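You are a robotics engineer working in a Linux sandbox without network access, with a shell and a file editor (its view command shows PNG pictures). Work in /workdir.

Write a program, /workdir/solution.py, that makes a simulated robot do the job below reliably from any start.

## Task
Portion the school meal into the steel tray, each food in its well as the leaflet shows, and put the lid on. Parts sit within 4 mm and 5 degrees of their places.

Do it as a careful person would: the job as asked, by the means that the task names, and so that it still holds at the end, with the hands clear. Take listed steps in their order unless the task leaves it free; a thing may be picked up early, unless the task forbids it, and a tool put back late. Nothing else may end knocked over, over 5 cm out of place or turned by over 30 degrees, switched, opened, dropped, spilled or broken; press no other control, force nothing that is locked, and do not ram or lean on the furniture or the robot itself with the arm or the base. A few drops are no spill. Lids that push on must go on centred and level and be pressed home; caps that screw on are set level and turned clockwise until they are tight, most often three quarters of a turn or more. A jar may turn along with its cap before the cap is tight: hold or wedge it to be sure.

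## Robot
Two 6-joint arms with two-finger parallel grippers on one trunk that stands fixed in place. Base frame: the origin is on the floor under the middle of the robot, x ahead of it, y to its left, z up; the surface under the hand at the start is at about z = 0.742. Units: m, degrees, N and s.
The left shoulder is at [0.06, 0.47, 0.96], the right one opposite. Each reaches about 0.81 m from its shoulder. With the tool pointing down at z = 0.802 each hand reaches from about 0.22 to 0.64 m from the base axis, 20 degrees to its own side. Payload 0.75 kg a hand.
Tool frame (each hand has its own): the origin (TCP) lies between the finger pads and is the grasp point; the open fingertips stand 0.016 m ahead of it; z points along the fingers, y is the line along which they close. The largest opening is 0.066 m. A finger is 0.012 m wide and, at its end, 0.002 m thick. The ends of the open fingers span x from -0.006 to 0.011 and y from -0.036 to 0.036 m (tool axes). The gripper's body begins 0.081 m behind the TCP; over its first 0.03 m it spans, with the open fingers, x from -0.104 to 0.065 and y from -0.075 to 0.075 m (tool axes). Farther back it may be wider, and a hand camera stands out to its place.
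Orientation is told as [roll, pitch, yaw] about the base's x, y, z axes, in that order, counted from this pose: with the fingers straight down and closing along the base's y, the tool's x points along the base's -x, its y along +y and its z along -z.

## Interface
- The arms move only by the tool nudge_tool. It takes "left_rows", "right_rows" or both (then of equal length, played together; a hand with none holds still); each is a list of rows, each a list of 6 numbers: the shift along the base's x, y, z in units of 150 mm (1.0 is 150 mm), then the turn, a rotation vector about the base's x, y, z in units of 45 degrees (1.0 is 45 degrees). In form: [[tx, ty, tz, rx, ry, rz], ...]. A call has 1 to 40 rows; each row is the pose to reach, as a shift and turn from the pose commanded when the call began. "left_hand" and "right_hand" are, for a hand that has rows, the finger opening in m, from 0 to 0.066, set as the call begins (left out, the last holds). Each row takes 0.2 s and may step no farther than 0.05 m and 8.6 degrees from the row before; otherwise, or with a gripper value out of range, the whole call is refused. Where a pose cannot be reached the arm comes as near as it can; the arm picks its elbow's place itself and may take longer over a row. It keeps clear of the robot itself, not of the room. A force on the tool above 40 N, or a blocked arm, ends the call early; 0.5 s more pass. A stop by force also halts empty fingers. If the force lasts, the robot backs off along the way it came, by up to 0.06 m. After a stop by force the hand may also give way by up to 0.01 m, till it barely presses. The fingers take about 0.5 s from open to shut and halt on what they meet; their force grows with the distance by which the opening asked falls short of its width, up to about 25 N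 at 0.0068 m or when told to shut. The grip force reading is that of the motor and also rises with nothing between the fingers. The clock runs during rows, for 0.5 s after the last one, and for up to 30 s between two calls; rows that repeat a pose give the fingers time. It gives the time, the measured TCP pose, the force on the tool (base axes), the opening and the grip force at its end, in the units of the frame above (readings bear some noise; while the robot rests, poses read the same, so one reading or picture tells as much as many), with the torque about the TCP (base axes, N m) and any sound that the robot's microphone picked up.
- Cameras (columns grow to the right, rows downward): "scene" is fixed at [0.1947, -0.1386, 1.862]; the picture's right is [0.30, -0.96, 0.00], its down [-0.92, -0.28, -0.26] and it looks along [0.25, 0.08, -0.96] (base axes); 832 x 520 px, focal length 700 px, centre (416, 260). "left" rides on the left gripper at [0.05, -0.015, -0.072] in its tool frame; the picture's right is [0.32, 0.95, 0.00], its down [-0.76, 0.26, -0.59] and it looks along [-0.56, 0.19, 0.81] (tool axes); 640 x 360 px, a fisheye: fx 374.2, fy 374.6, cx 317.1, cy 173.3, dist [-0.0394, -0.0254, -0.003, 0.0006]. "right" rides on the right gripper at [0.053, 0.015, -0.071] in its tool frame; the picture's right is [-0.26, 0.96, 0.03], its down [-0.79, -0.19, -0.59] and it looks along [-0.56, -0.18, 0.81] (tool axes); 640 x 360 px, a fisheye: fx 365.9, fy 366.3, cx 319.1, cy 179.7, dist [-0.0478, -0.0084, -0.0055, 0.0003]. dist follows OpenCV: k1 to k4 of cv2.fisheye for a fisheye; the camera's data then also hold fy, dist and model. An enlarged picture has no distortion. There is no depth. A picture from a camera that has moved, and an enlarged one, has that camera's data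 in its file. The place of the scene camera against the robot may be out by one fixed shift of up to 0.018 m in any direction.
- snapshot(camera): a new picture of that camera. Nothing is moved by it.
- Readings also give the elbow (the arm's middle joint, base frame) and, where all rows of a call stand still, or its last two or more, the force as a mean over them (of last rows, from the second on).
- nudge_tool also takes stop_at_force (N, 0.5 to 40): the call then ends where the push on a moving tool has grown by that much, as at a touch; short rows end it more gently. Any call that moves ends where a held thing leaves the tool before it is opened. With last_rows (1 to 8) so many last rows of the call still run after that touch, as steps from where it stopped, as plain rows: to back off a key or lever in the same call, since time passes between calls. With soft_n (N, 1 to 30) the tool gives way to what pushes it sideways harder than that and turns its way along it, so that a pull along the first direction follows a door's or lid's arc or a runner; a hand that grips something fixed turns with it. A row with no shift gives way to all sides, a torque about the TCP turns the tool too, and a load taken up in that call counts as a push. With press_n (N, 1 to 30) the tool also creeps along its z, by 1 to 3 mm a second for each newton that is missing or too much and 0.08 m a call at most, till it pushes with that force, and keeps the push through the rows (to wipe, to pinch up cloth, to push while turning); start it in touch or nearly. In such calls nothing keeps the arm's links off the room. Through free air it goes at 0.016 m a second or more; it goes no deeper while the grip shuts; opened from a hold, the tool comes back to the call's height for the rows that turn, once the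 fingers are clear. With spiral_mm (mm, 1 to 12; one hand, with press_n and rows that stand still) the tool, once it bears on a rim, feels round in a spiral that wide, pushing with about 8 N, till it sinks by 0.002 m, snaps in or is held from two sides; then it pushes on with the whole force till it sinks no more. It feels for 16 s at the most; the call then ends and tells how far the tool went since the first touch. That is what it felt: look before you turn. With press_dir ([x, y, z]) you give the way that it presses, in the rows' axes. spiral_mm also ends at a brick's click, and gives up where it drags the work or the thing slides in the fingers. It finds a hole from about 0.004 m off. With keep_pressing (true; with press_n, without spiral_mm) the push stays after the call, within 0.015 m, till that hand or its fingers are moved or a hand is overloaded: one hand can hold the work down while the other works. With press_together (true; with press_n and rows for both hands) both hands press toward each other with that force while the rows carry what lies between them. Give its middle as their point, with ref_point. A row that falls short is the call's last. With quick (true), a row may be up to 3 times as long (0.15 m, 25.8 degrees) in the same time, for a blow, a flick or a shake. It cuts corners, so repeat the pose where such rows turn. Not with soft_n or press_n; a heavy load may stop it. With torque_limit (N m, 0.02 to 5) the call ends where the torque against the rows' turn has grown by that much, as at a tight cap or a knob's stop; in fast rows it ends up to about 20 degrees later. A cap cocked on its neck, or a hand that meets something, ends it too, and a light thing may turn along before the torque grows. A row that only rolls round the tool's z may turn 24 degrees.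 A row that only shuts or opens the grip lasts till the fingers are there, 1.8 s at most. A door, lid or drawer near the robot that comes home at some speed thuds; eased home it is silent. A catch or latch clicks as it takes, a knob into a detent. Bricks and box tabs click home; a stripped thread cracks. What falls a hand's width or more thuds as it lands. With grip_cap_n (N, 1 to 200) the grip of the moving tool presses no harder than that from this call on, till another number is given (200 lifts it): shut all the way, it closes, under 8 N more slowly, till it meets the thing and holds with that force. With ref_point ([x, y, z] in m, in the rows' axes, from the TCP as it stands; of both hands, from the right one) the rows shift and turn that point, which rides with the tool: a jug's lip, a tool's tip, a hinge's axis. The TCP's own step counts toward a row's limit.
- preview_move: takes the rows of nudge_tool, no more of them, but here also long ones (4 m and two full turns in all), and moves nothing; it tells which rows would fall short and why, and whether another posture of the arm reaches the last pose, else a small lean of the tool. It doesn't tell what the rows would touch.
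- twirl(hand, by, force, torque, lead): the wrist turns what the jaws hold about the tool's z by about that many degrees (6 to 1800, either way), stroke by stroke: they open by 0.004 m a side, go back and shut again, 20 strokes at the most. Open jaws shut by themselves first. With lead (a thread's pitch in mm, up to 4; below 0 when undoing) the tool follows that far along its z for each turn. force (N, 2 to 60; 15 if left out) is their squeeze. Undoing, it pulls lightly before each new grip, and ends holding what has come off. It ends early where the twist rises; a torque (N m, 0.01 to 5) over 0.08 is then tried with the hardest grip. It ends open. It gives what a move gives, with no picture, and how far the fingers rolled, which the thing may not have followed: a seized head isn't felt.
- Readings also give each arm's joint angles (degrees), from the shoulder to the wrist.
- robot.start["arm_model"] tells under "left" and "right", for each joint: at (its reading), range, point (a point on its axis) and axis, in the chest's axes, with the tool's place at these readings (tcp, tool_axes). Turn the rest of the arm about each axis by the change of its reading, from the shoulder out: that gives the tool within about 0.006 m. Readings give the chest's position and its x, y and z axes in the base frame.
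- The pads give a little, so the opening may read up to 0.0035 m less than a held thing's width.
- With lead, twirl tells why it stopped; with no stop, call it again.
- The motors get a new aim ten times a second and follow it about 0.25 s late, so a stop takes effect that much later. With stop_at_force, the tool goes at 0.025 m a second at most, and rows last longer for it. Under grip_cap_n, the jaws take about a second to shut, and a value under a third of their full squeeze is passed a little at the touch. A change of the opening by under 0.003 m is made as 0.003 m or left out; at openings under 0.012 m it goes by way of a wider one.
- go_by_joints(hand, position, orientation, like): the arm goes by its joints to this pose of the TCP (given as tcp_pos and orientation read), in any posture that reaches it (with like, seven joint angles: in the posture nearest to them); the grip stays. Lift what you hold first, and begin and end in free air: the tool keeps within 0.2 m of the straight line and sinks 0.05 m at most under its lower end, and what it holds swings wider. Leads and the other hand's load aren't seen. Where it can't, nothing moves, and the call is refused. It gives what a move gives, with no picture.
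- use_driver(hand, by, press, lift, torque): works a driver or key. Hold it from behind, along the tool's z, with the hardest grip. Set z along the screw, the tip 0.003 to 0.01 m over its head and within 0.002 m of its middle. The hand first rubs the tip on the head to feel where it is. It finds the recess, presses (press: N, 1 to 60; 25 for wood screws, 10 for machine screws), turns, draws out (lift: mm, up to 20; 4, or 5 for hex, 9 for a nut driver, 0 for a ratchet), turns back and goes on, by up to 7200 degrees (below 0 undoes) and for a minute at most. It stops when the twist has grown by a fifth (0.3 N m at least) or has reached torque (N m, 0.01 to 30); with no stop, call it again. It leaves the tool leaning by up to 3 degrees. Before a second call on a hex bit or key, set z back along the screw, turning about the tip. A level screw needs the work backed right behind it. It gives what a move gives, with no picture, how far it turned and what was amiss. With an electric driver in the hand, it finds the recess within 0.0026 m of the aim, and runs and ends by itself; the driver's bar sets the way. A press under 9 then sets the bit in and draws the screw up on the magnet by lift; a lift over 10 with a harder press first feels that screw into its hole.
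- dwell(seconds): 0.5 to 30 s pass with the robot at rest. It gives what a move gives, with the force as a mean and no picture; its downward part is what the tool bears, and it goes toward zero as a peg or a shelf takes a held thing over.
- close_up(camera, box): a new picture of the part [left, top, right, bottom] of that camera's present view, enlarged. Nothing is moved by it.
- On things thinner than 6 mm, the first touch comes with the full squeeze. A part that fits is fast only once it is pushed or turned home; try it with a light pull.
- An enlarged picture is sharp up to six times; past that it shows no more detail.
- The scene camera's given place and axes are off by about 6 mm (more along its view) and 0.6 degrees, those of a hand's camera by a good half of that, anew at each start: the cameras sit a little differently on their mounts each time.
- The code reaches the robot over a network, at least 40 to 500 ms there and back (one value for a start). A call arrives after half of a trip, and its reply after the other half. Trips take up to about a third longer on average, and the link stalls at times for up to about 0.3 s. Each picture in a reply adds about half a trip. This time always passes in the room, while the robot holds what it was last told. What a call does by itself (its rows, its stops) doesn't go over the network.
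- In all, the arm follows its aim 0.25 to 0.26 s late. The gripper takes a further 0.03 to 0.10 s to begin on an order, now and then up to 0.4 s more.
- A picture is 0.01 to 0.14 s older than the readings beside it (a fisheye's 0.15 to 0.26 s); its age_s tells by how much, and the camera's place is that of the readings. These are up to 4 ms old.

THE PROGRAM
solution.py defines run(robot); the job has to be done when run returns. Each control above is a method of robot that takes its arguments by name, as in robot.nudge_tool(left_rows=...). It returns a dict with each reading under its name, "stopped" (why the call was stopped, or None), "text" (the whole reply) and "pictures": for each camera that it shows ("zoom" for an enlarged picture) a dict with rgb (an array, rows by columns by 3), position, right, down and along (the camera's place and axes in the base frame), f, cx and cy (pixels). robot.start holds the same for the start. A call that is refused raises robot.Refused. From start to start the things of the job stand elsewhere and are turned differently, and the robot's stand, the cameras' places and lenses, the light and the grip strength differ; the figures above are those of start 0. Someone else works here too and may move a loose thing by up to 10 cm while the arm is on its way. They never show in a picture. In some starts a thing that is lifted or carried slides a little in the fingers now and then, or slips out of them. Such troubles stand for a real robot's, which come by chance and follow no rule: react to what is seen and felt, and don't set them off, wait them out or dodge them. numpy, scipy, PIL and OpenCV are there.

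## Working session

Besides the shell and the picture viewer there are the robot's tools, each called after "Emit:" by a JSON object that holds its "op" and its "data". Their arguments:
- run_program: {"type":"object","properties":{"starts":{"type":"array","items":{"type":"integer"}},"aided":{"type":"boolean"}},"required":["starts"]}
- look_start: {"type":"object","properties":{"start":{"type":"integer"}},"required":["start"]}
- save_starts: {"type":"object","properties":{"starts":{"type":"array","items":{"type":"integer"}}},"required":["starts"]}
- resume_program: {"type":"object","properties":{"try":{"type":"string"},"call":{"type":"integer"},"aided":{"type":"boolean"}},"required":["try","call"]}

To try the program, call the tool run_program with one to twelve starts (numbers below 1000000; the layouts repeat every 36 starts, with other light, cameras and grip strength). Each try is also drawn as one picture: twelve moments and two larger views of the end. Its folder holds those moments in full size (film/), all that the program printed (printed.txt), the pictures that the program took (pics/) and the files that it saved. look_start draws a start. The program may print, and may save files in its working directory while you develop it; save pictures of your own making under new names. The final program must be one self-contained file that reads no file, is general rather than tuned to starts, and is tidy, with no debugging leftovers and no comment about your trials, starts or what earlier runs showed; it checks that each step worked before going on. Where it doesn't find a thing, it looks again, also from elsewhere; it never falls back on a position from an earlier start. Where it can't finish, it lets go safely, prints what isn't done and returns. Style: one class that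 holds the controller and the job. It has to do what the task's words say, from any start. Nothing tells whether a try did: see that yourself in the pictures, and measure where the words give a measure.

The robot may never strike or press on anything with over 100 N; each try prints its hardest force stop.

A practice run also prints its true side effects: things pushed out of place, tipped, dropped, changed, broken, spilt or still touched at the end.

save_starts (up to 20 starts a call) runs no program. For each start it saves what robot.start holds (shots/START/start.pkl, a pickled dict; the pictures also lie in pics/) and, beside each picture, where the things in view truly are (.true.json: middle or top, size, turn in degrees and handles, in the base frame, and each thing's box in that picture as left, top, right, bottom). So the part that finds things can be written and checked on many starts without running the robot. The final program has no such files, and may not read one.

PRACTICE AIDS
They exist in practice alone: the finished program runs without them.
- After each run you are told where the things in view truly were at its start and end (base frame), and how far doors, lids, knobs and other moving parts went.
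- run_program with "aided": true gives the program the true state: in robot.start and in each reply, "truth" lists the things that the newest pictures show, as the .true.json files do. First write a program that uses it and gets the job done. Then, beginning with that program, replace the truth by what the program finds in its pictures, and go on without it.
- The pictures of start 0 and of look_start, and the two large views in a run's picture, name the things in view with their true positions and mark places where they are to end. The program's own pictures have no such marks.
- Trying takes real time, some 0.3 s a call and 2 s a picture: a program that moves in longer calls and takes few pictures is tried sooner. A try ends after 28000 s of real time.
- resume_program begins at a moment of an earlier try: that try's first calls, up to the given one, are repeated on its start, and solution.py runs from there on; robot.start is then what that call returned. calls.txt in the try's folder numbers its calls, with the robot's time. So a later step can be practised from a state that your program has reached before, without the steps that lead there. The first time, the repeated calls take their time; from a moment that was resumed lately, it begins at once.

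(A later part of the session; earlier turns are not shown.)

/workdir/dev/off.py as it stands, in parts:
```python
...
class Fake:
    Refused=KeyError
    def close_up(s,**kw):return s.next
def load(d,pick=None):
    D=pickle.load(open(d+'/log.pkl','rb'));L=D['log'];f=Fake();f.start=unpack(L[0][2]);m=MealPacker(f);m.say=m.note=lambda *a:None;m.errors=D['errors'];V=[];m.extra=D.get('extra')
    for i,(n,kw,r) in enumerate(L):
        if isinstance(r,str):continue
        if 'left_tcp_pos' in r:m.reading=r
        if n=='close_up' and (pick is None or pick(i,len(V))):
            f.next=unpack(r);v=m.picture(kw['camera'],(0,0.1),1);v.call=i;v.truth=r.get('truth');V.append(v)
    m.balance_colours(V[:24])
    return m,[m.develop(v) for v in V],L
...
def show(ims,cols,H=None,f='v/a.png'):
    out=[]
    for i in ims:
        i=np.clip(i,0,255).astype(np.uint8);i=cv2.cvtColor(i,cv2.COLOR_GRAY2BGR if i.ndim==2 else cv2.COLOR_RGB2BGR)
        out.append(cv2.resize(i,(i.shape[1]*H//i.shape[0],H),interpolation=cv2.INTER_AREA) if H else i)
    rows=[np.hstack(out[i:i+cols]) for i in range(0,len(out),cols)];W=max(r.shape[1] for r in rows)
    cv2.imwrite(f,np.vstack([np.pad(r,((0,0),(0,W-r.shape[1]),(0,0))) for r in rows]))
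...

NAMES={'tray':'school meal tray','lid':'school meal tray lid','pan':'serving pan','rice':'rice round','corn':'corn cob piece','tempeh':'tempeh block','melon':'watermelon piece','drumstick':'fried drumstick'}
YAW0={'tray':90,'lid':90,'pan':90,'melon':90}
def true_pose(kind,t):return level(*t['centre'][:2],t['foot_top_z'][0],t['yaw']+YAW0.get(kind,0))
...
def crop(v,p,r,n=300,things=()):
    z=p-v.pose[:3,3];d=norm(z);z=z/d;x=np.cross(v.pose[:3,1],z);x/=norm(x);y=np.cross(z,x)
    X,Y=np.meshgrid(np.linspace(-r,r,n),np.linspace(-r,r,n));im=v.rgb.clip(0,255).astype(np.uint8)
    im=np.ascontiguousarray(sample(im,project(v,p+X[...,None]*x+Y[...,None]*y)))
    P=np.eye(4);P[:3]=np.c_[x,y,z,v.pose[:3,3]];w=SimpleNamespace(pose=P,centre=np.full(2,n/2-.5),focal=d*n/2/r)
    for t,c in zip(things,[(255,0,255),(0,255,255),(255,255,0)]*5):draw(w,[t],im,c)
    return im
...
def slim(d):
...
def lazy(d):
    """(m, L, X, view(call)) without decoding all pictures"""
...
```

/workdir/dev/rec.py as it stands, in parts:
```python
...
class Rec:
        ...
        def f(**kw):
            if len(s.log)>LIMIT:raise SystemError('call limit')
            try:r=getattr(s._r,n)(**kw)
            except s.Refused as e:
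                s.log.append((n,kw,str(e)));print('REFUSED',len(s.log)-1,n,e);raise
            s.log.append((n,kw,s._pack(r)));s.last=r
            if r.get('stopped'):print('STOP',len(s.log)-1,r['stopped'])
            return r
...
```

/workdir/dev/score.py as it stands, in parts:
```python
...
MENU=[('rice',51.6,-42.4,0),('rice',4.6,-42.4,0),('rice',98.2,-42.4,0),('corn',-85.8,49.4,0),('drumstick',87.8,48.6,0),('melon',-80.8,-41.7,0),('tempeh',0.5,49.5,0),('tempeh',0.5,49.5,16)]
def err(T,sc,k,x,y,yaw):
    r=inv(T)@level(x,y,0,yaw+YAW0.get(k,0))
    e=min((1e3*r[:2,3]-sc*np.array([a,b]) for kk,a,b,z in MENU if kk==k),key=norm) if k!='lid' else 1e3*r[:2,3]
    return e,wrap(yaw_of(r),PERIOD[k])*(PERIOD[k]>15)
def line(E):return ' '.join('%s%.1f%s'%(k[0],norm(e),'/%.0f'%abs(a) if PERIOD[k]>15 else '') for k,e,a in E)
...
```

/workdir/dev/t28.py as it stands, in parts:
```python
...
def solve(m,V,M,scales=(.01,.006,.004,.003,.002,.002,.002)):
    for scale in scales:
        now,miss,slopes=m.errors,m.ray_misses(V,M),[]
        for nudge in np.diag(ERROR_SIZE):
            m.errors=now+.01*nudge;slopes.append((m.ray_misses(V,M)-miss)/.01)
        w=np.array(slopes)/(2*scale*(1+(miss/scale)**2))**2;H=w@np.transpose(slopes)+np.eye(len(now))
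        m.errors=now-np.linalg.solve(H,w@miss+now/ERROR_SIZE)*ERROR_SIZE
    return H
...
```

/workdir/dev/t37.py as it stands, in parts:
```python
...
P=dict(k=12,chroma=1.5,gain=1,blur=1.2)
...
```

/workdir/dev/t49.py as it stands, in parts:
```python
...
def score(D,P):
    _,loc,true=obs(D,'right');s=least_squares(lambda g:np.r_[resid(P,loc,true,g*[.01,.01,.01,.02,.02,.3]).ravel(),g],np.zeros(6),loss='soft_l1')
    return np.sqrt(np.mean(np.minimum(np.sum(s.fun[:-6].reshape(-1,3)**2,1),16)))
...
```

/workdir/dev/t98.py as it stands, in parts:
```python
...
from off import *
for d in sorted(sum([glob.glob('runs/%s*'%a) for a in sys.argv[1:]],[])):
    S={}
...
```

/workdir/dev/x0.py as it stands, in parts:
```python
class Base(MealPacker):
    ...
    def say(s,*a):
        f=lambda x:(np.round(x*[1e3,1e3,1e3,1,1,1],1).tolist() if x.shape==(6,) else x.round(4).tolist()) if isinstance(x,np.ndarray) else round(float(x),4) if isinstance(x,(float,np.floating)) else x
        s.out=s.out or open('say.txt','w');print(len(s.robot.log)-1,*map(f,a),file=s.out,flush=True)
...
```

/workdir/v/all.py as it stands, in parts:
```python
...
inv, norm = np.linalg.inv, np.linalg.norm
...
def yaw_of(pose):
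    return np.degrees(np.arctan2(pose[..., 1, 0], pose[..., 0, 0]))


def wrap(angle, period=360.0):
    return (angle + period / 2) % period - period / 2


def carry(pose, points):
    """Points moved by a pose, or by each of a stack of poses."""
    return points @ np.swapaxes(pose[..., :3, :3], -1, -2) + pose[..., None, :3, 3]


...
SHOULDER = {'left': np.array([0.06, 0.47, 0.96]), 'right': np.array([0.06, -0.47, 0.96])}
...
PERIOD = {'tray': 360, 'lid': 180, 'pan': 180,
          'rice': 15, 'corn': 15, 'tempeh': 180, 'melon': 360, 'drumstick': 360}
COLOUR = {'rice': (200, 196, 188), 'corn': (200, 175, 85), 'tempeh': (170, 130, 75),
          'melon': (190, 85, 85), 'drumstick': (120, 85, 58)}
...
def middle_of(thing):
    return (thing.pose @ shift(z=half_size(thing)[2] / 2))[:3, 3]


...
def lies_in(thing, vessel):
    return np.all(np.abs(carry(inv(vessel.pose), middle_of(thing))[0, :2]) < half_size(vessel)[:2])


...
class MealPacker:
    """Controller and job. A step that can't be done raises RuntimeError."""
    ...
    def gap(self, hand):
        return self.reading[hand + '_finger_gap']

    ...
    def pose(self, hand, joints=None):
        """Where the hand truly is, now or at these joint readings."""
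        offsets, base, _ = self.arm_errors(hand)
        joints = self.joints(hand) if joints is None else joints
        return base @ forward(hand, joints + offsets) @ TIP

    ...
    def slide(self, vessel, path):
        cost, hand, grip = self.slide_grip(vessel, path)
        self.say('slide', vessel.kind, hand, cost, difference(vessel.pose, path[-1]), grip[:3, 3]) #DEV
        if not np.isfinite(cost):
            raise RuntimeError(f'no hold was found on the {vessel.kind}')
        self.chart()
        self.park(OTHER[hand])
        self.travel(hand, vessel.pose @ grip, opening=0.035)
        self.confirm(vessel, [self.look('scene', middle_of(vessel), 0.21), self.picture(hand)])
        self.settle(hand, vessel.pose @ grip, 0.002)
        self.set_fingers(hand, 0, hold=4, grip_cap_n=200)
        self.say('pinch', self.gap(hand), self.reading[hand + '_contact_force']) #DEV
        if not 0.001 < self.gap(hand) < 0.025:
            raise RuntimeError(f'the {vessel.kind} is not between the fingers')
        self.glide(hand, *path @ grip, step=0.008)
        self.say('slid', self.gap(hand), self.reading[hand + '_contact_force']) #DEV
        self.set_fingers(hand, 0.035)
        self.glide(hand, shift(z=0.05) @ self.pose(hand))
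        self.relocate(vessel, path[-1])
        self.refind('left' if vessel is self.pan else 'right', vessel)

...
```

View /workdir/v/a.png

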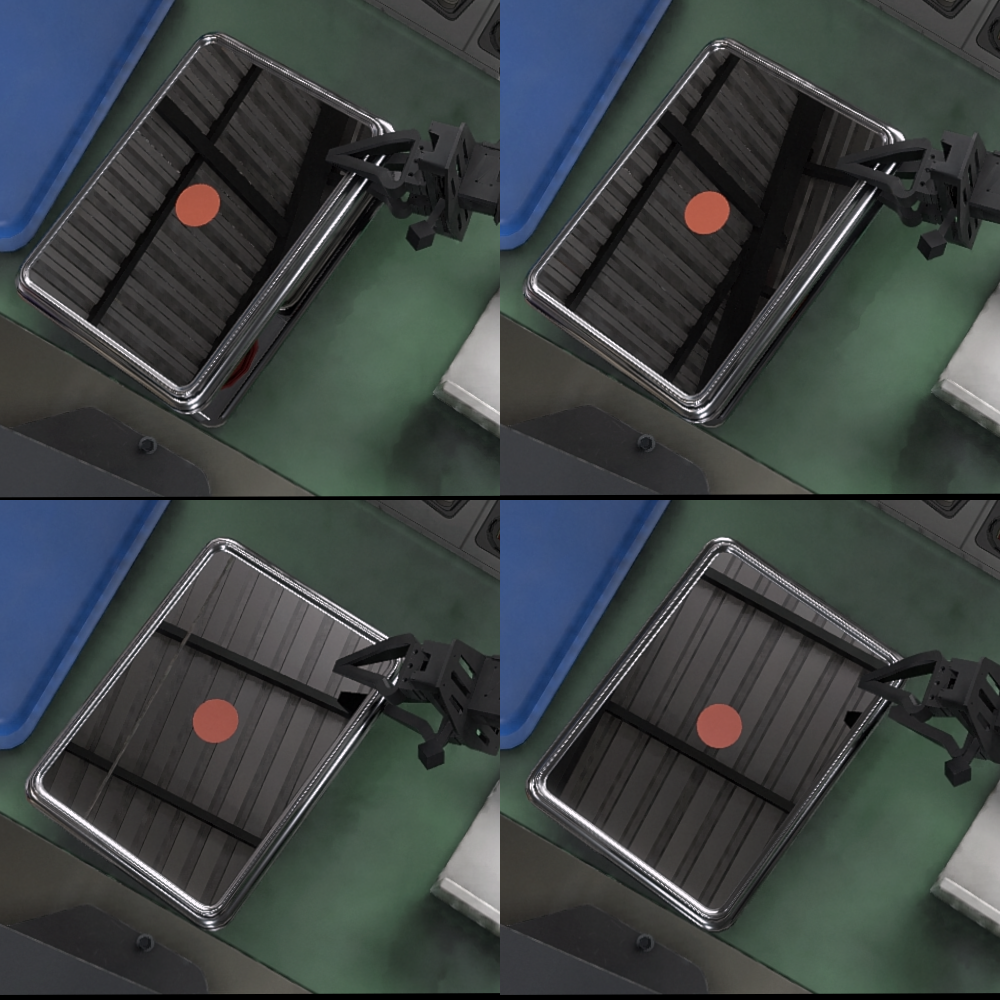

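```bash
cd /workdir/dev && cat t84.py; ls ../runs | tr '\n' ' '; du -sh ../runs; df -h /workdir | tail -1
```

```text
"""per in-tray transfer: settle error, then last measured & true error in tray axes"""
from off import *
exec(open('dev/score.py').read().split('def line')[0].split('import *')[1].replace('MENU','REF'))
for d in sys.argv[1:]:
    D=slim(d);L=D['log'];X=[(c,SimpleNamespace(**a),SimpleNamespace(**b)) for c,a,b in D['extra']]
    S=[l.split() for l in open(d+'/say.txt')];T=[(int(l[0]),l) for l in S if l[1] in('==','survey','under')];print(d)
    for (c,l),(c2,_) in zip(T,T[1:]):
        if l[1]!='==':continue
        dn=[q for q in S if q[1]=='down' and c<int(q[0])<=c2]
        if not dn:continue
        k=l[2];x=[q for q in X if int(dn[0][0])<q[0]<=c2];tr=[q for q in x if q[1].kind=='tray'];f=[q for q in x if q[1].kind==k]
        if not tr or not f:continue
        cc,g,s=f[-1];P=tr[0][2].pose;me=1e3*(inv(P)@s.pose)[:2,3];me=min((me-s.scale*np.array([a,b]) for kk,a,b,z in MENU if kk==k),key=norm)
        tt=[q for i in range(cc,cc-8,-1) if not isinstance(L[i][2],str) for q in L[i][2]['truth'] if q['name']==NAMES['tray']][0]
        t=min([q for q in L[cc][2]['truth'] if q['name']==NAMES[k]],key=lambda q:norm(q['centre']-middle_of(s)))
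        e,a=err(true_pose('tray',tt),tt['size'][1]/.285,k,*t['centre'][:2],t['yaw'])
        print(c,k[:4],l[3][0],'c%.0f'%float(l[4]),'ln',l[6],'meas',me.round(1),'%.0f'%wrap(yaw_of(inv(P)@s.pose),PERIOD[k]) if PERIOD[k]>15 else '','true',e.round(1),'%.0f'%a if PERIOD[k]>15 else '')
002_start1 004_start29 005_start18 006_start2 007_start18 008_start18 009_start10 009_start2 010_start11 010_start22 010_start28 010_start4 011_start28 012_start0 012_start14 012_start2 013_start14 013_start19 013_start2 013_start5 014_start36 014_start38 014_start50 015_start37 015_start41 016_start43 016_start47 016_start51 016_start52 016_start53 016_start58 016_start61 016_start62 016_start65 016_start68 016_start74 016_start86 017_start1 018_start14 019_start14 020_start3 020_start7 021_start14 021_start3 021_start7 022_start11 022_start14 022_start15 022_start4 023_start4 024_start4 025_start15 025_start4 026_start100 026_start101 026_start102 026_start103 026_start11 026_start14 026_start15 026_start4 027_start104 027_start105 027_start106 027_start107 027_start108 027_start25 028_start25 029_start104 030_start105 031_start109 031_start110 031_start111 031_start114 032_start144 032_start149 032_start165 032_start169 032_start173 032_start179 033_start144 034_start144 035_start144 036_start144 038_start216 038_start217 038_start220 038_start227 038_start237 038_start251 039_start290 039_start295 039_start297 039_start302 039_start305 039_start314 040_start299 040_start301 040_start303 040_start304 040_start316 040_start318 042_start12 042_start2 042_start27 042_start299 042_start35 042_start400 043_start2 043_start507 043_start510 043_start512 043_start514 043_start522 044_start523 044_start524 044_start526 044_start527 044_start528 044_start535 045_start535 045_start536 045_start537 045_start538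 045_start540 045_start545 046_start540 047_start540 048_start540 049_start540 050_start576 050_start577 050_start581 050_start597 050_start601 050_start605 051_start577 051_start581 051_start612 051_start620 051_start631 051_start646 26G	../runs
/dev/vda        252G   29G   53G  35% /
```

```bash
cd /workdir/dev && cat > t101.py <<'E'
"""table of transfers into the tray -> v/tr.pkl"""
from off import *
exec(open('dev/score.py').read().split('def line')[0].split('import *')[1].replace('MENU','REF'))
R=[]
for d in sorted(sum([glob.glob('runs/%s*'%a) for a in sys.argv[1:]],[])):
    if not os.path.exists(d+'/say.txt'):continue
    D=slim(d);L=D['log'];X=[(c,SimpleNamespace(**a),SimpleNamespace(**b)) for c,a,b in D['extra']]
    m=MealPacker.__new__(MealPacker);m.errors=D['errors']
    def at(i,h):
        m.reading=next(e[2] for e in L[i::-1] if not isinstance(e[2],str) and 'left_tcp_pos' in e[2]);return m.pose(h)
    def ttray(i):return next(q for e in L[i::-1] if e[0]=='close_up' for q in e[2]['truth'] if q['name']==NAMES['tray'])
    S=[l.split() for l in open(d+'/say.txt')];T=[(int(l[0]),l) for l in S if l[1] in('==','survey','under')]
    for (c,l),(c2,_) in zip(T,T[1:]):
        if l[1]!='==':continue
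        dn=[int(q[0]) for q in S if q[1]=='down' and c<int(q[0])<=c2]
        if not dn:continue
        k,h=l[2:4];x=[q for q in X if dn[0]<q[0]<=c2];tr=[q for q in x if q[1].kind=='tray'];f=[q for q in x if q[1].kind==k];g=[q for q in X if c<q[0]<dn[0] and q[1].kind==k]
        if not tr or not f or len(g)!=3 or tr[0][0]>f[0][0]:continue
        H=at(dn[0],h);f=[q for q in f if norm(middle_of(q[1])-H[:3,3])<.03]
        if not f:continue
        cc,_,s=f[-1];P=tr[0][2].pose;me=1e3*(inv(P)@s.pose)[:2,3];me=min((me-s.scale*np.array([a,b]) for kk,a,b,z in MENU if kk==k),key=norm)
        tt=ttray(cc);t=min([q for q in L[cc][2]['truth'] if q['name']==NAMES[k]],key=lambda q:norm(q['centre']-middle_of(s)))
        e,a=err(true_pose('tray',tt),tt['size'][1]/.285,k,*t['centre'][:2],t['yaw'])
        inh=lambda q,j:1e3*carry(inv(at(q[0],h)),middle_of(q[j]))[0]
        R.append(SimpleNamespace(run=d[5:].replace('start',''),c=c,k=k,h=h,again=lies_in(g[0][2],tr[0][2]),me=me,te=e,ma=wrap(yaw_of(inv(P)@s.pose),PERIOD[k]),ta=a,views=len(f),P=P,H=H,H0=at(g[1][0],h),
          g0=inh(g[1],1),g1=inh(g[1],2),g2=inh(g[2],2),m1=g[1][2].match,m2=g[2][2].match,traymove=1e3*(middle_of(tr[0][2])-middle_of(tr[0][1])),
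          local=1e3*(carry(P@inv(tr[0][1].pose),middle_of(s))[0]-middle_of(s)),tmove=1e3*(np.array(tt['centre'])-ttray(c)['centre']),cc=cc,ct=tr[0][0],cam=at(cc,h),sc=s.scale,tsc=tt['size'][1]/.285,fsize=t['size']))
pickle.dump(R,open('v/tr.pkl','wb'));print(len(R))
E
python t101.py 042 043 044 045 05; cat > t102.py <<'E'
from off import *
R=pickle.load(open('v/tr.pkl','rb'))
for k in COLOUR:
  for again in (0,1):
    Q=[r for r in R if r.k==k and r.again==again and norm(r.te)<12]
    if not Q:continue
    A=lambda f:np.array([f(r) for r in Q])
    print(k[:4],again,len(Q),'meas',A(lambda r:r.me).mean(0).round(1),A(lambda r:r.me).std(0).round(1),'t-m',A(lambda r:r.te-r.me).mean(0).round(1),A(lambda r:r.te-r.me).std(0).round(1),'g1',A(lambda r:r.g1-r.g0).mean(0).round(1),A(lambda r:r.g1-r.g0).std(0).round(1),'g2',A(lambda r:r.g2-r.g1).mean(0).round(1),A(lambda r:r.g2-r.g1).std(0).round(1),'tray moved %.1f'%A(lambda r:norm(r.tmove)).mean())
for run in dict.fromkeys(r.run for r in R):
    Q=[r for r in R if r.run==run and norm(r.te)<12];A=lambda f,Q=Q:np.array([f(r) for r in Q]);Qr=[r for r in Q if r.h=='right'] or Q
    print(run.ljust(8),len(Q),'t-m',A(lambda r:r.te-r.me).mean(0).round(1),'g1',A(lambda r:r.g1-r.g0,Qr).mean(0).round(1),'g2',A(lambda r:r.g2-r.g1,Qr).mean(0).round(1),'rms %.1f'%np.sqrt(A(lambda r:r.me@r.me).mean()),'tm %.1f'%A(lambda r:norm(r.tmove)).mean(),'sc %.3f'%(Q[0].sc/Q[0].tsc))
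E
python t102.py
```

```text
399
rice 0 104 meas [-0.2  0.1] [1.5 1. ] t-m [0.  0.1] [0.6 0.7] g1 [-0.1 -0.2  0.1] [1.  0.3 0.3] g2 [-0.8 -0.1  1.1] [0.8 0.3 0.9] tray moved 0.0
rice 1 41 meas [-0.2 -0.3] [1.1 0.9] t-m [0.2 0.1] [0.7 0.6] g1 [ 0.1 -0.1  0.1] [0.7 0.4 0.1] g2 [-0.2 -0.1  0.3] [0.6 0.3 0.7] tray moved 0.3
corn 0 35 meas [-0.1 -0.2] [1.1 1.1] t-m [0.2 0.1] [0.9 0.6] g1 [-0.6 -0.2 -0. ] [0.8 0.4 0.2] g2 [ 0.5  0.1 -0.8] [0.7 0.4 0.9] tray moved 1.0
corn 1 13 meas [-0.9  0.4] [2.4 1.8] t-m [0.3 0.4] [0.8 1.2] g1 [-1.6 -0.3 -0.1] [1.4 0.2 0.3] g2 [ 1.4  0.2 -1.7] [0.9 0.3 0.8] tray moved 3.4
temp 0 70 meas [-0.1  0.5] [1.2 1.1] t-m [ 0.3 -0. ] [0.8 0.6] g1 [-0.2 -0.1  0. ] [0.7 0.3 0.1] g2 [ 0.2 -0.1 -0. ] [0.7 0.5 0.6] tray moved 0.9
temp 1 14 meas [-0.5  1.2] [1.7 1. ] t-m [ 0.7 -0.2] [0.7 0.8] g1 [-0.2 -0.1  0. ] [0.8 0.4 0.1] g2 [-0.1 -0.1  0.2] [1.2 0.5 0.7] tray moved 3.0
melo 0 35 meas [-1.3 -1.3] [1.4 1.6] t-m [0.4 0.1] [1.1 0.8] g1 [-0.5  0.   0.3] [0.8 0.4 0.2] g2 [-0.   0.   0.6] [0.6 0.3 0.8] tray moved 1.6
melo 1 25 meas [-1.5 -1. ] [1.2 1.5] t-m [0.9 0.4] [0.9 0.9] g1 [-0.6  0.2 -0.1] [1.  0.3 0.2] g2 [0.1 0.  0.3] [0.7 0.3 0.3] tray moved 1.7
drum 0 35 meas [-0.3  0.8] [1.  1.9] t-m [ 0.2 -0.1] [0.8 0.7] g1 [ 0.2  0.1 -0. ] [0.8 0.4 0.1] g2 [ 0.4  0.1 -0.7] [0.7 0.4 0.8] tray moved 2.2
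drum 1 27 meas [-0.5  1.7] [1.1 1.1] t-m [0.2 0.4] [0.8 0.7] g1 [-0.5  0.1 -0.1] [0.9 0.4 0.1] g2 [ 0.2  0.1 -1.1] [0.6 0.4 0.7] tray moved 2.7
042_12   12 t-m [-0.8  0.4] g1 [-0.3 -0.5  0. ] g2 [-0.1 -0.3 -0.1] rms 2.2 tm 0.9 sc 0.999
042_2    9 t-m [0.3 0.4] g1 [ 0.2 -0.2  0.1] g2 [-0.4 -0.1  0.6] rms 1.8 tm 0.6 sc 0.996
042_27   11 t-m [-0.3  0.6] g1 [-0.   0.2  0.1] g2 [-0.1 -0.   0.1] rms 2.1 tm 1.1 sc 1.001
042_299  8 t-m [ 0.5 -0.3] g1 [-0.5  0.   0.2] g2 [ 0.3  0.1 -0.6] rms 1.6 tm 1.1 sc 0.997
042_35   8 t-m [ 0.3 -0.1] g1 [-0.3  0.1  0.1] g2 [-0.5 -0.1  0.5] rms 1.1 tm 0.5 sc 0.998
042_400  10 t-m [-0.  -0.4] g1 [ 0.3 -0.  -0. ] g2 [ 0.1 -0.1 -0.1] rms 1.9 tm 1.3 sc 0.993
043_2    10 t-m [ 0.5 -0.5] g1 [-0.2 -0.1  0.1] g2 [-0.5 -0.1  0.6] rms 1.6 tm 0.4 sc 0.998
043_507  9 t-m [0.1 0.4] g1 [-0.5 -0.2  0. ] g2 [-0.  -0.1  0.4] rms 1.5 tm 0.6 sc 0.999
043_510  16 t-m [ 0.8 -0.5] g1 [ 0.4 -0.5  0.1] g2 [-0.4 -0.3  0.9] rms 2.1 tm 0.7 sc 0.996
043_512  11 t-m [ 0.1 -0.4] g1 [-0.6 -0.4 -0.1] g2 [-0.  -0.1 -0. ] rms 2.1 tm 1.0 sc 0.999
043_514  9 t-m [-0.5  0.1] g1 [ 0.1 -0.1  0.1] g2 [-0.3 -0.1  0.7] rms 1.6 tm 0.9 sc 1.001
043_522  9 t-m [ 0.1 -0.2] g1 [-0.2 -0.2  0. ] g2 [-0.   0.2 -0.1] rms 1.7 tm 0.5 sc 0.999
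044_523  10 t-m [ 0.9 -0.3] g1 [-0.3 -0.1  0.1] g2 [-0.7 -0.1  0.5] rms 1.7 tm 0.6 sc 0.998
044_524  9 t-m [-0.5  0.1] g1 [0.  0.1 0.1] g2 [-0.5  0.1  0.8] rms 1.5 tm 0.8 sc 1.000
044_526  13 t-m [1.1 0.3] g1 [-0.2 -0.1  0.1] g2 [ 0.3 -0.   0.4] rms 2.0 tm 1.2 sc 0.999
044_527  9 t-m [0.2 0.2] g1 [-0.7  0.1  0.1] g2 [-0.1 -0.1  0.3] rms 1.5 tm 1.1 sc 0.997
044_528  14 t-m [-0.5 -0.2] g1 [-0.5 -0.4  0.2] g2 [-0.  -0.3 -0.3] rms 2.3 tm 1.2 sc 1.002
045_535  13 t-m [0.3 0.1] g1 [-0.3 -0.1  0.1] g2 [-0.4 -0.   0. ] rms 2.6 tm 1.8 sc 0.998
045_536  9 t-m [-0.4  0.1] g1 [ 0.1 -0.6  0.2] g2 [-0.5 -0.2  0.6] rms 1.5 tm 0.3 sc 0.998
045_537  12 t-m [-0.3  0.3] g1 [-0.3 -0.   0. ] g2 [-0.  -0.  -0.2] rms 2.1 tm 0.8 sc 0.998
045_538  9 t-m [-0.5  0.4] g1 [0.2 0.3 0.1] g2 [-0.1 -0.   0.1] rms 1.4 tm 0.9 sc 0.995
045_540  18 t-m [0.7 0.2] g1 [0.  0.7 0. ] g2 [-0.2  0.3  0.1] rms 2.8 tm 1.7 sc 1.002
045_545  10 t-m [0.9 0.6] g1 [-0.6 -0.3 -0. ] g2 [ 0.4 -0.3 -0.5] rms 1.9 tm 1.3 sc 1.000
050_576  16 t-m [0.6 0.1] g1 [-0.8  0.   0. ] g2 [-0.  -0.1 -0.2] rms 2.2 tm 1.5 sc 0.999
050_577  12 t-m [0.5 0.4] g1 [0.1 0.1 0.1] g2 [-0.1 -0.1  0.2] rms 1.4 tm 0.5 sc 0.998
050_581  13 t-m [0.7 0.3] g1 [-0.7  0.1  0. ] g2 [ 0.   0.2 -0.3] rms 2.5 tm 2.0 sc 0.998
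050_597  11 t-m [ 0.3 -0.4] g1 [ 0.1 -0.3  0.1] g2 [ 0.1 -0.1  0. ] rms 2.1 tm 0.9 sc 0.996
050_601  8 t-m [0.7 0.4] g1 [0.3 0.  0.1] g2 [-0.1 -0.2  0.1] rms 1.2 tm 0.4 sc 0.997
050_605  12 t-m [-0.5 -0.1] g1 [-0.7 -0.2 -0. ] g2 [0.2 0.  0.1] rms 2.1 tm 1.9 sc 0.994
051_577  10 t-m [0.4 0.9] g1 [-0.2  0.2  0.1] g2 [0.  0.1 0.2] rms 1.7 tm 1.0 sc 0.999
051_581  10 t-m [0.5 0.4] g1 [-0.4  0.3  0.1] g2 [0.2 0.1 0.4] rms 2.2 tm 1.0 sc 0.998
051_612  22 t-m [1.  0.7] g1 [-0.8  0.  -0.1] g2 [ 0.5  0.2 -0.8] rms 3.1 tm 2.2 sc 1.001
051_620  18 t-m [ 0.  -0.1] g1 [-0.5 -0.2  0. ] g2 [ 0.4 -0.1 -0.6] rms 2.3 tm 1.9 sc 1.000
051_631  9 t-m [ 0.5 -1. ] g1 [-0.4 -0.2  0.1] g2 [-0.1  0.   0.4] rms 1.3 tm 0.5 sc 0.997
051_646  10 t-m [-0.1  0.2] g1 [-0.3 -0.3  0. ] g2 [0.  0.  0.4] rms 1.7 tm 0.8 sc 0.998
```

```bash
cd /workdir/dev && cat > t103.py <<'E'
from off import *
R=pickle.load(open('v/tr.pkl','rb'))
for k in list(COLOUR)+['all']:
  for again in (0,1):
    Q=[r for r in R if k in(r.k,'all') and r.again==again and norm(r.te)<12]
    Y=[];Xs=[]
    for r in Q:
        Y.append(r.P[:2,:2]@r.me);x=r.H[:2,0]/norm(r.H[:2,0]);y=r.H[:2,1]/norm(r.H[:2,1]);out=(r.H[:2,3]-SHOULDER[r.h][:2]);out/=norm(out)
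        Xs.append(np.c_[r.local[:2],(r.H[:3,:3]@(r.g2-r.g1))[:2],(r.H[:3,:3]@(r.g1-r.g0))[:2],x,y,out,r.H[:2,2]])
    Y=np.concatenate(Y);Xs=np.vstack(Xs);b=np.linalg.solve(Xs.T@Xs+.5*np.eye(7),Xs.T@Y)
    print(k[:4],again,len(Q),'local g2 g1 x y out lean',b.round(2),'rms %.2f > %.2f'%(np.sqrt(np.mean(Y**2)),np.std(Y-Xs@b)),' tray move in hand x,y rms',np.sqrt(np.mean([(r.H[:2,:2].T@r.local[:2])**2 for r in Q],0)).round(1),'mean in tray',np.mean([r.P[:2,:2].T@r.local[:2] for r in Q],0).round(1))
E
python t103.py
```

```text
rice 0 104 local g2 g1 x y out lean [-0.44 -0.29 -0.16  0.71  0.25  0.27 -1.92] rms 1.28 > 0.87  tray move in hand x,y rms [0.5 0.4] mean in tray [-0.1  0. ]
rice 1 41 local g2 g1 x y out lean [-0.66 -0.17 -0.36  0.76 -0.07  0.27 -0.83] rms 1.04 > 0.81  tray move in hand x,y rms [0.6 0.4] mean in tray [0.1 0.2]
corn 0 35 local g2 g1 x y out lean [-0.23 -0.25 -0.   -0.14  0.08  0.3  -0.76] rms 1.09 > 1.02  tray move in hand x,y rms [1.3 1.3] mean in tray [0.2 0.2]
corn 1 13 local g2 g1 x y out lean [-0.56 -0.31 -0.28 -0.37  0.18  0.28 -1.47] rms 2.24 > 1.25  tray move in hand x,y rms [2.9 4. ] mean in tray [ 1.  -0.8]
temp 0 70 local g2 g1 x y out lean [-0.61 -0.69 -0.23  0.73 -0.36  0.02 -0.04] rms 1.20 > 0.83  tray move in hand x,y rms [0.4 1.4] mean in tray [-0.  -0.9]
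temp 1 14 local g2 g1 x y out lean [-0.48  0.08 -0.63  0.74 -0.04 -0.14 -0.62] rms 1.70 > 0.97  tray move in hand x,y rms [1.1 3. ] mean in tray [-0.2 -2.7]
melo 0 35 local g2 g1 x y out lean [-0.69  0.59 -0.88  0.13 -0.14  0.1   0.87] rms 2.00 > 1.39  tray move in hand x,y rms [0.9 2.8] mean in tray [0.1 1.7]
melo 1 25 local g2 g1 x y out lean [-0.53 -0.04 -0.17  1.16 -0.46  0.   -0.51] rms 1.88 > 0.95  tray move in hand x,y rms [1.2 2.3] mean in tray [0.7 1.5]
drum 0 35 local g2 g1 x y out lean [-0.61  0.1  -0.53  0.24 -0.14  0.13  1.37] rms 1.59 > 0.80  tray move in hand x,y rms [1.2 2.9] mean in tray [ 0.1 -1.9]
drum 1 27 local g2 g1 x y out lean [-0.45  0.23 -0.6  -0.12  0.06 -0.2  -0.75] rms 1.63 > 0.77  tray move in hand x,y rms [1. 4.] mean in tray [ 0.6 -3.4]
all 0 279 local g2 g1 x y out lean [-0.54 -0.48 -0.22  0.44 -0.02  0.15 -0.68] rms 1.39 > 1.07  tray move in hand x,y rms [0.8 1.7] mean in tray [ 0.  -0.2]
all 1 120 local g2 g1 x y out lean [-0.5  -0.31 -0.28  0.51 -0.13  0.01 -1.85] rms 1.61 > 1.00  tray move in hand x,y rms [1.3 2.7] mean in tray [ 0.4 -0.8]
```

```bash
cd /workdir/dev && cat > t104.py <<'E'
from off import *
R=pickle.load(open('v/tr.pkl','rb'))
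ims=[]
for k in ('drumstick','tempeh','melon','corn'):
    im=np.full((480,480,3),255,np.uint8)
    for g in range(-8,9):
        c=(0,0,0) if g==0 else (220,220,220);cv2.line(im,(240+28*g,0),(240+28*g,480),c);cv2.line(im,(0,240+28*g),(480,240+28*g),c)
    for r in R:
        if r.k!=k:continue
        y=(inv(r.P)@r.H)[:2,1];y/=norm(y);y*=np.sign(y[1] if abs(y[1])>.5 else -y[0] if k=='corn' else y[0])
        cant=abs(r.H[2,1])>.06
        cv2.circle(im,(int(240+28*(y@r.P[:2,:2].T@r.local[:2])),int(240-28*(y@r.me))),4 if abs(y[1])>.5 else 7,(255,0,0) if r.again else (0,0,255),1 if cant else -1)
    cv2.putText(im,k+' x: tray move, y: error',(5,15),0,.5,(0,0,0));ims.append(im)
show(ims,2)
for r in R:
    if r.k in('drumstick','melon') and norm(r.local)>3.5:
        T=inv(r.P)@r.H;print(r.run,r.c,r.k[:4],int(r.again),'sc%.2f'%r.sc,'tip',(1e3*T[:3,3]).round(1),'z',T[:2,2].round(2),'y',T[:3,1].round(2),'mv',(r.P[:2,:2].T@r.local[:2]).round(1),'err',r.me.round(1))
E
python t104.py
```

```text
042_12 268 drum 0 sc1.04 tip [70.5 51.9 14.3] z [-0.1  -0.01] y [ 0.02 -1.    0.01] mv [ 3.8 -3.5] err [-1.8  1.6]
042_12 343 drum 1 sc1.04 tip [77.1 54.3 16.9] z [-0.11  0.  ] y [ 0.01 -1.   -0.  ] mv [-2.1 -4.9] err [1.  1.6]
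042_27 420 melo 0 sc1.01 tip [-84.9 -46.6  15.6] z [-0.31 -0.  ] y [ 0.01 -1.   -0.  ] mv [2.  4.2] err [-2.5 -3.7]
042_400 434 drum 0 sc1.00 tip [72.1 52.2 12.1] z [-0.11 -0.  ] y [-0. -1.  0.] mv [ 0.5 -4. ] err [-1.2  3.9]
042_400 498 drum 1 sc1.00 tip [73.8 51.1 13.4] z [ 0.01 -0.  ] y [-0.04  1.   -0.  ] mv [ 0.8 -3.9] err [0.4 1.7]
044_526 257 drum 0 sc1.01 tip [76.5 52.9 13.1] z [ 0.1 -0. ] y [-0.03  1.   -0.01] mv [-0.2 -4.3] err [-0.1  2.5]
044_526 288 drum 1 sc1.01 tip [71.9 52.7 15. ] z [0.01 0.  ] y [-0.02  1.    0.  ] mv [ 2.  -4.1] err [-1.3  3.1]
044_526 332 drum 1 sc1.01 tip [74.6 52.2 16.5] z [0. 0.] y [ 0.01 -1.   -0.  ] mv [ 0.5 -4.6] err [-0.6  1. ]
044_527 308 drum 0 sc0.96 tip [72.8 49.5 15.4] z [-0.  0.] y [-0.02  1.    0.  ] mv [ 0.7 -3.5] err [0.5 1.7]
045_535 423 drum 0 sc1.02 tip [72.7 55.1 11.2] z [0.19 0.01] y [-0.04  1.    0.  ] mv [ 1.6 -5.8] err [-1.2  3.5]
045_535 458 drum 1 sc1.02 tip [74.  53.  17.9] z [-0.    0.01] y [-0.02  1.    0.01] mv [ 1.5 -4.1] err [-0.7  0.8]
045_535 525 melo 0 sc1.02 tip [-80.4 -47.4  20.9] z [0.34 0.03] y [ 0.02 -1.   -0.02] mv [-4.   9.3] err [-2.8 -4.8]
045_540 393 drum 0 sc1.01 tip [77.4 53.3 10.2] z [0.1  0.01] y [-0.    1.    0.01] mv [-1.7 -4.8] err [-1.5  2.8]
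045_540 496 melo 0 sc1.01 tip [-82.8 -46.9  11.4] z [ 0.2  -0.01] y [ 0.01  1.   -0.01] mv [-0.2  4.8] err [-4.  -3.5]
045_545 1011 drum 0 sc1.03 tip [79.7 55.5 11.7] z [-0.  0.] y [-0.  1.  0.] mv [-1.9 -4.6] err [0.5 2.9]
045_545 1044 drum 1 sc1.03 tip [76.9 55.1 13.7] z [0. 0.] y [-0.01  1.    0.  ] mv [ 0.1 -4.3] err [-1.1  2.4]
045_545 1092 drum 1 sc1.03 tip [79.4 54.6 15.9] z [-0.09  0.  ] y [-0.03  1.    0.01] mv [-0.5 -4.1] err [0.8 1.6]
050_576 354 drum 0 sc1.00 tip [76.3 53.7 13.4] z [0.2 0. ] y [0. 1. 0.] mv [-1.2 -4.4] err [-1.   2.9]
050_576 387 drum 1 sc1.00 tip [73.9 53.2 14.3] z [0.1  0.01] y [-0.01  1.    0.01] mv [ 1.1 -4.7] err [-2.3  2.5]
050_576 433 drum 1 sc1.00 tip [76.2 53.  13.4] z [0.01 0.  ] y [ 0.01 -1.   -0.  ] mv [ 0.2 -4.9] err [-0.1  1.6]
050_576 502 melo 0 sc1.00 tip [-82.9 -47.1  15.6] z [-0.28 -0.01] y [ 0.02 -1.   -0.  ] mv [1.7 6.5] err [-2.  -2.7]
050_576 713 drum 1 sc1.00 tip [72.5 52.5 15.5] z [0. 0.] y [-0.02  1.    0.  ] mv [ 1.2 -4.4] err [-0.9  1.3]
050_581 490 drum 0 sc1.03 tip [80.8 55.6 13.7] z [ 0. -0.] y [-0.01  1.   -0.  ] mv [-1.5 -4.8] err [1.5 2.9]
050_581 520 drum 1 sc1.03 tip [75.4 55.5 14. ] z [ 0. -0.] y [-0.03  1.   -0.  ] mv [ 1.1 -6.2] err [-3.1  3.2]
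050_581 562 drum 1 sc1.03 tip [77.4 55.  15.5] z [-0.09 -0.  ] y [-0.03  1.    0.  ] mv [ 0.9 -5.9] err [-0.4  2.7]
050_581 598 drum 1 sc1.03 tip [77.  53.5 15.6] z [ 0. -0.] y [-0.03  1.   -0.  ] mv [ 1.1 -5.7] err [-0.3  2. ]
050_597 296 drum 1 sc0.98 tip [73.2 52.1 14.8] z [ 0.01 -0.  ] y [-0.01  1.   -0.  ] mv [ 1.9 -5.8] err [0.2 1.8]
050_605 504 drum 0 sc0.98 tip [72.8 51.3 13.3] z [-0.21 -0.01] y [-0.02  1.   -0.01] mv [-0.3 -4.1] err [0.2 1.5]
050_605 557 melo 0 sc0.98 tip [-83.2 -45.2  14.2] z [-0.2  -0.01] y [-0.    1.   -0.01] mv [1.1 4.2] err [-1.9 -2.2]
050_605 594 melo 1 sc0.98 tip [-85.3 -42.9  13.5] z [-0.21 -0.01] y [-0.    1.   -0.01] mv [2.  2.7] err [-2.4 -2.1]
050_605 634 melo 1 sc0.98 tip [-85.2 -44.7  12.1] z [-0.19 -0.01] y [ 0.02  1.   -0.01] mv [3.6 4. ] err [-2.7 -3. ]
051_581 234 drum 0 sc1.03 tip [78.9 53.8 14.1] z [ 0.02 -0.01] y [ 0.    1.   -0.01] mv [-1.  -3.5] err [-0.2  1.2]
051_581 299 melo 0 sc1.03 tip [-83.7 -47.3  21.6] z [-0.2  -0.02] y [-0.01  1.   -0.02] mv [0.7 4.2] err [-3.6 -4.2]
051_612 411 drum 0 sc1.00 tip [79.6 53.7 14.8] z [0.2 0. ] y [-0.01  1.    0.  ] mv [-2.6 -4.4] err [0.8 2.7]
051_612 446 drum 1 sc1.00 tip [78.4 52.1 18. ] z [ 0.1 -0. ] y [ 0.01  1.   -0.  ] mv [ 1.4 -4.5] err [-1.   1.4]
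051_612 512 melo 0 sc1.00 tip [-84.2 -45.7  17. ] z [-0.28 -0.  ] y [ 0. -1.  0.] mv [0.5 4.2] err [-2.9 -4. ]
051_612 570 melo 1 sc1.00 tip [-84.8 -45.8  14.7] z [-0.   -0.01] y [ 0.06  1.   -0.01] mv [1.9 4.3] err [-3.4 -4.3]
051_612 599 melo 1 sc1.00 tip [-82.  -45.5  13.8] z [-0. -0.] y [-0.  1. -0.] mv [0.9 5.8] err [-3.7 -3.4]
051_612 630 melo 1 sc1.00 tip [-80.5 -43.9  14.7] z [ 0. -0.] y [-0.03  1.   -0.  ] mv [0.1 4.1] err [-1.6 -1.4]
```

View /workdir/v/a.png

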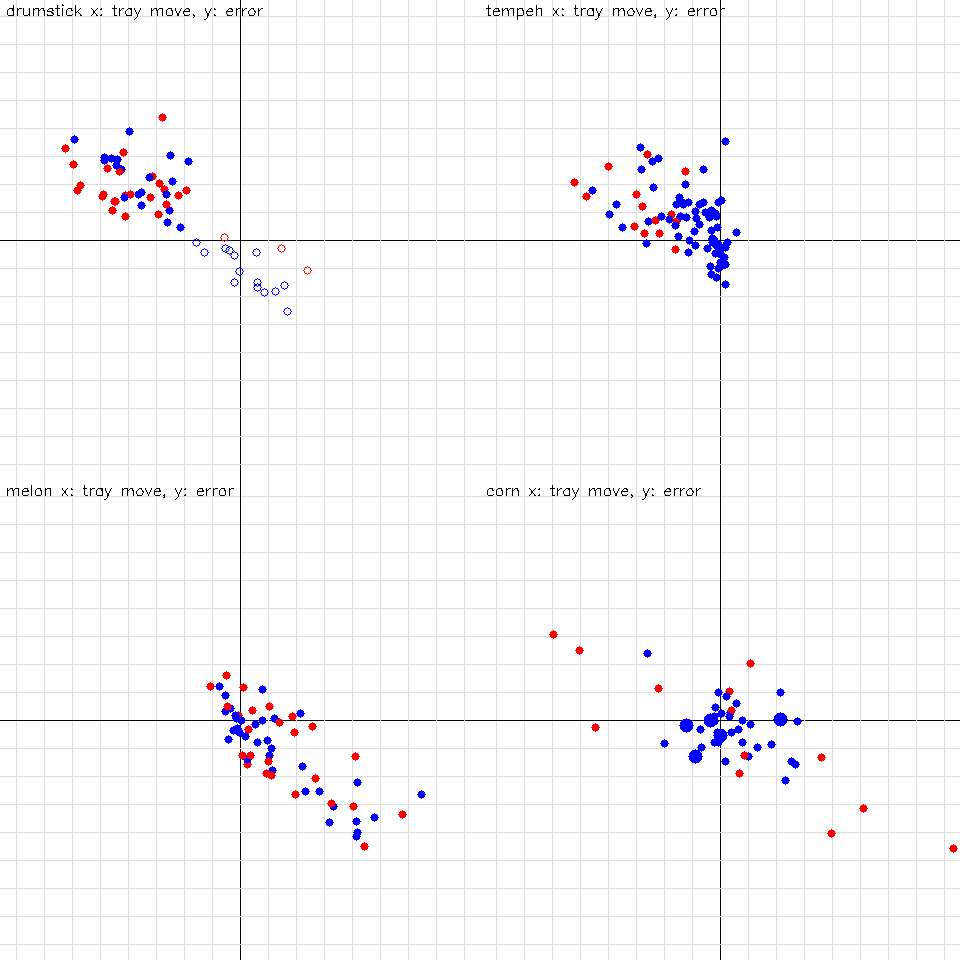

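```bash
cd /workdir/dev && cat > t105.py <<'E'
from off import *
R=pickle.load(open('v/tr.pkl','rb'));ims=[]
for a in sys.argv[1:]:
    run,c=a.split(':');r=[r for r in R if r.run==run and r.c==int(c)][0]
    m,L,X,view=lazy('runs/'+run.replace('_','_start'));T=[q for q in X if q[0]==r.ct and q[1].kind=='tray'][0][1];print(a)
    for i in range(r.c+1,r.cc+1):
        n,kw,q=L[i]
        if n=='close_up':
            t=[x for x in q['truth'] if x['name']==NAMES['tray']];print(i,'pic',*[(np.round(1e3*np.array(x['centre'][:2])),x['yaw']) for x in t]);continue
        m.reading=q;H=inv(T.pose)@m.pose(r.h)
        if H[2,3]<.1:print(i,len(kw.get(r.h+'_rows',[])),(1e3*H[:3,3]).round(1),'gap',round(1e3*m.gap(r.h),1),q[r.h+'_contact_force'])
    g=[q for q in X if r.c<q[0]<r.ct and q[1].kind==r.k]
    for q in g:ims.append(crop(view(q[0]),middle_of(q[2]),.075,300,[q[2],T]))
    ims.append(crop(view(r.cc),middle_of(g[0][2]),.075,300))
show(ims,4)
E
python t105.py 051_612:570 051_612:858
```

```text
051_612:570
571 32 [-82.7 -43.8  63.6] gap 65.9 [-2.0, -3.5, -0.2]
572 pic (array([383., -85.]), -96.0)
573 5 [-82.2 -42.3  50.8] gap 57.0 [-0.6, -1.3, -1.4]
574 7 [-82.7 -42.5  16.8] gap 57.0 [-2.1, -3.8, 1.4]
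575 4 [-82.7 -42.5  16.6] gap 56.6 [-3.6, -4.8, 3.7]
576 4 [-83.  -42.3  14.6] gap 57.0 [-2.0, -3.4, 0.7]
577 7 [-82.2 -41.4  14.6] gap 40.7 [-0.5, -1.3, 1.4]
578 pic (array([385., -82.]), -97.0)
579 7 [-81.9 -40.2  69.5] gap 40.7 [1.6, 2.5, -1.9]
580 pic (array([385., -82.]), -97.0)
581 pic (array([385., -82.]), -97.0)
582 pic (array([385., -82.]), -97.0)
583 5 [-83.2 -42.6  54.2] gap 40.7 [-1.1, -2.6, -1.5]
584 4 [-82.5 -40.6  54.3] gap 40.7 [1.2, 3.3, -2.0]
585 4 [-81.8 -40.5  56.4] gap 40.7 [2.1, 2.4, -1.3]
586 6 [-83.1 -41.7  24.8] gap 40.7 [0.1, 0.5, -0.9]
587 4 [-82.2 -41.3  15.9] gap 40.7 [-1.7, -1.8, -1.1]
588 4 [-82.3 -40.2  14.6] gap 40.7 [-0.8, -0.8, -0.6]
589 4 [-82.9 -41.4  14.7] gap 40.7 [-1.6, -1.8, -1.0]
590 2 [-82.8 -41.4  15. ] gap 44.8 [-0.9, -0.9, -0.8]
591 2 [-82.4 -40.7  15.1] gap 48.5 [0.5, 1.0, -0.4]
592 8 [-80.9 -39.1  68.4] gap 48.5 [1.2, 1.5, -1.4]
593 3 [-82.1 -39.9  68.4] gap 65.5 [0.3, 0.1, -1.3]
595 pic (array([385., -82.]), -97.0)
596 pic (array([385., -82.]), -97.0)
598 pic (array([385., -82.]), -97.0)
599 pic (array([385., -82.]), -97.0)
051_612:858
859 32 [-87.6  44.4  60.1] gap 65.9 [-0.1, 0.1, 0.5]
860 pic (array([395., -74.]), -99.0)
861 5 [-89.4  44.2  42.3] gap 59.9 [3.6, 7.2, -0.5]
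862 4 [-88.8  45.3  45.6] gap 59.9 [1.3, 1.8, -1.2]
863 4 [-89.2  45.4  45.5] gap 59.9 [1.7, 4.4, 0.3]
864 4 [-88.4  47.   48.4] gap 59.9 [1.4, 1.9, 0.0]
865 6 [-88.6  48.   22.3] gap 55.9 [1.0, 3.3, 1.5]
866 4 [-88.5  48.   22.3] gap 55.9 [4.1, 8.2, 2.3]
867 4 [-88.5  47.6  22.5] gap 55.9 [-2.8, -4.9, 0.7]
868 4 [-88.5  47.6  22.5] gap 56.2 [-0.7, -1.6, 3.5]
869 4 [-88.5  47.5  22.5] gap 56.2 [-4.8, -8.4, 3.3]
870 7 [-88.1  48.1  22.4] gap 46.6 [-2.6, -5.0, 1.4]
871 3 [-87.9  48.   22.6] gap 56.2 [-2.3, -4.3, 5.8]
872 4 [-87.9  48.   22.6] gap 56.2 [-1.2, -2.8, 6.2]
873 4 [-87.9  48.2  22.6] gap 56.2 [-1.8, -2.7, 6.4]
874 4 [-87.8  48.3  22.7] gap 56.2 [-2.5, -2.7, 6.0]
875 4 [-87.8  48.4  22.6] gap 56.2 [-0.8, -0.2, 9.2]
876 4 [-87.8  48.3  22.7] gap 56.2 [0.5, 3.6, 7.2]
877 7 [-87.7  48.1  21.2] gap 46.6 [0.4, 2.1, 2.7]
878 pic (array([396., -74.]), -100.0)
879 9 [-84.9  45.8  69.2] gap 46.6 [-3.0, -6.2, -0.6]
880 pic (array([396., -74.]), -100.0)
881 pic (array([396., -74.]), -100.0)
882 pic (array([396., -74.]), -100.0)
883 5 [-85.4  50.4  47.6] gap 46.6 [2.0, 4.4, -1.3]
884 4 [-85.4  50.9  51.5] gap 46.6 [1.0, 4.1, -1.5]
885 4 [-85.3  50.6  51.7] gap 46.6 [2.4, 2.7, -0.3]
886 4 [-85.8  50.4  51.7] gap 46.6 [1.1, 1.9, -0.6]
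887 4 [-86.2  50.   52.5] gap 46.6 [-0.9, -2.3, -0.5]
888 5 [-85.7  48.7  24.1] gap 46.6 [2.0, 1.9, -1.1]
889 4 [-86.2  52.1  26.2] gap 46.6 [0.8, 1.2, -1.1]
890 4 [-85.8  54.2  28. ] gap 46.6 [1.3, 2.2, -0.3]
891 4 [-85.7  53.   21.4] gap 46.6 [-1.6, -3.4, 3.7]
892 4 [-85.7  53.2  21.3] gap 46.6 [-1.0, -0.6, 5.6]
893 4 [-85.5  53.3  21.2] gap 46.6 [1.2, 3.2, 6.2]
894 4 [-85.1  54.   21. ] gap 46.6 [2.5, 5.9, 4.9]
895 4 [-85.   54.2  21. ] gap 46.6 [1.0, 2.0, 4.3]
896 2 [-85.2  53.8  20.7] gap 49.6 [-1.2, -2.9, 0.1]
897 2 [-85.2  55.   20.4] gap 53.6 [1.4, 3.0, 0.8]
898 8 [-86.1  53.6  68.1] gap 53.6 [3.1, 7.1, 0.4]
899 3 [-85.9  53.4  68.1] gap 65.9 [2.2, 3.7, -1.3]
901 pic (array([399., -70.]), -101.0)
902 pic (array([399., -70.]), -101.0)
904 pic (array([399., -70.]), -101.0)
905 pic (array([399., -70.]), -101.0)
```

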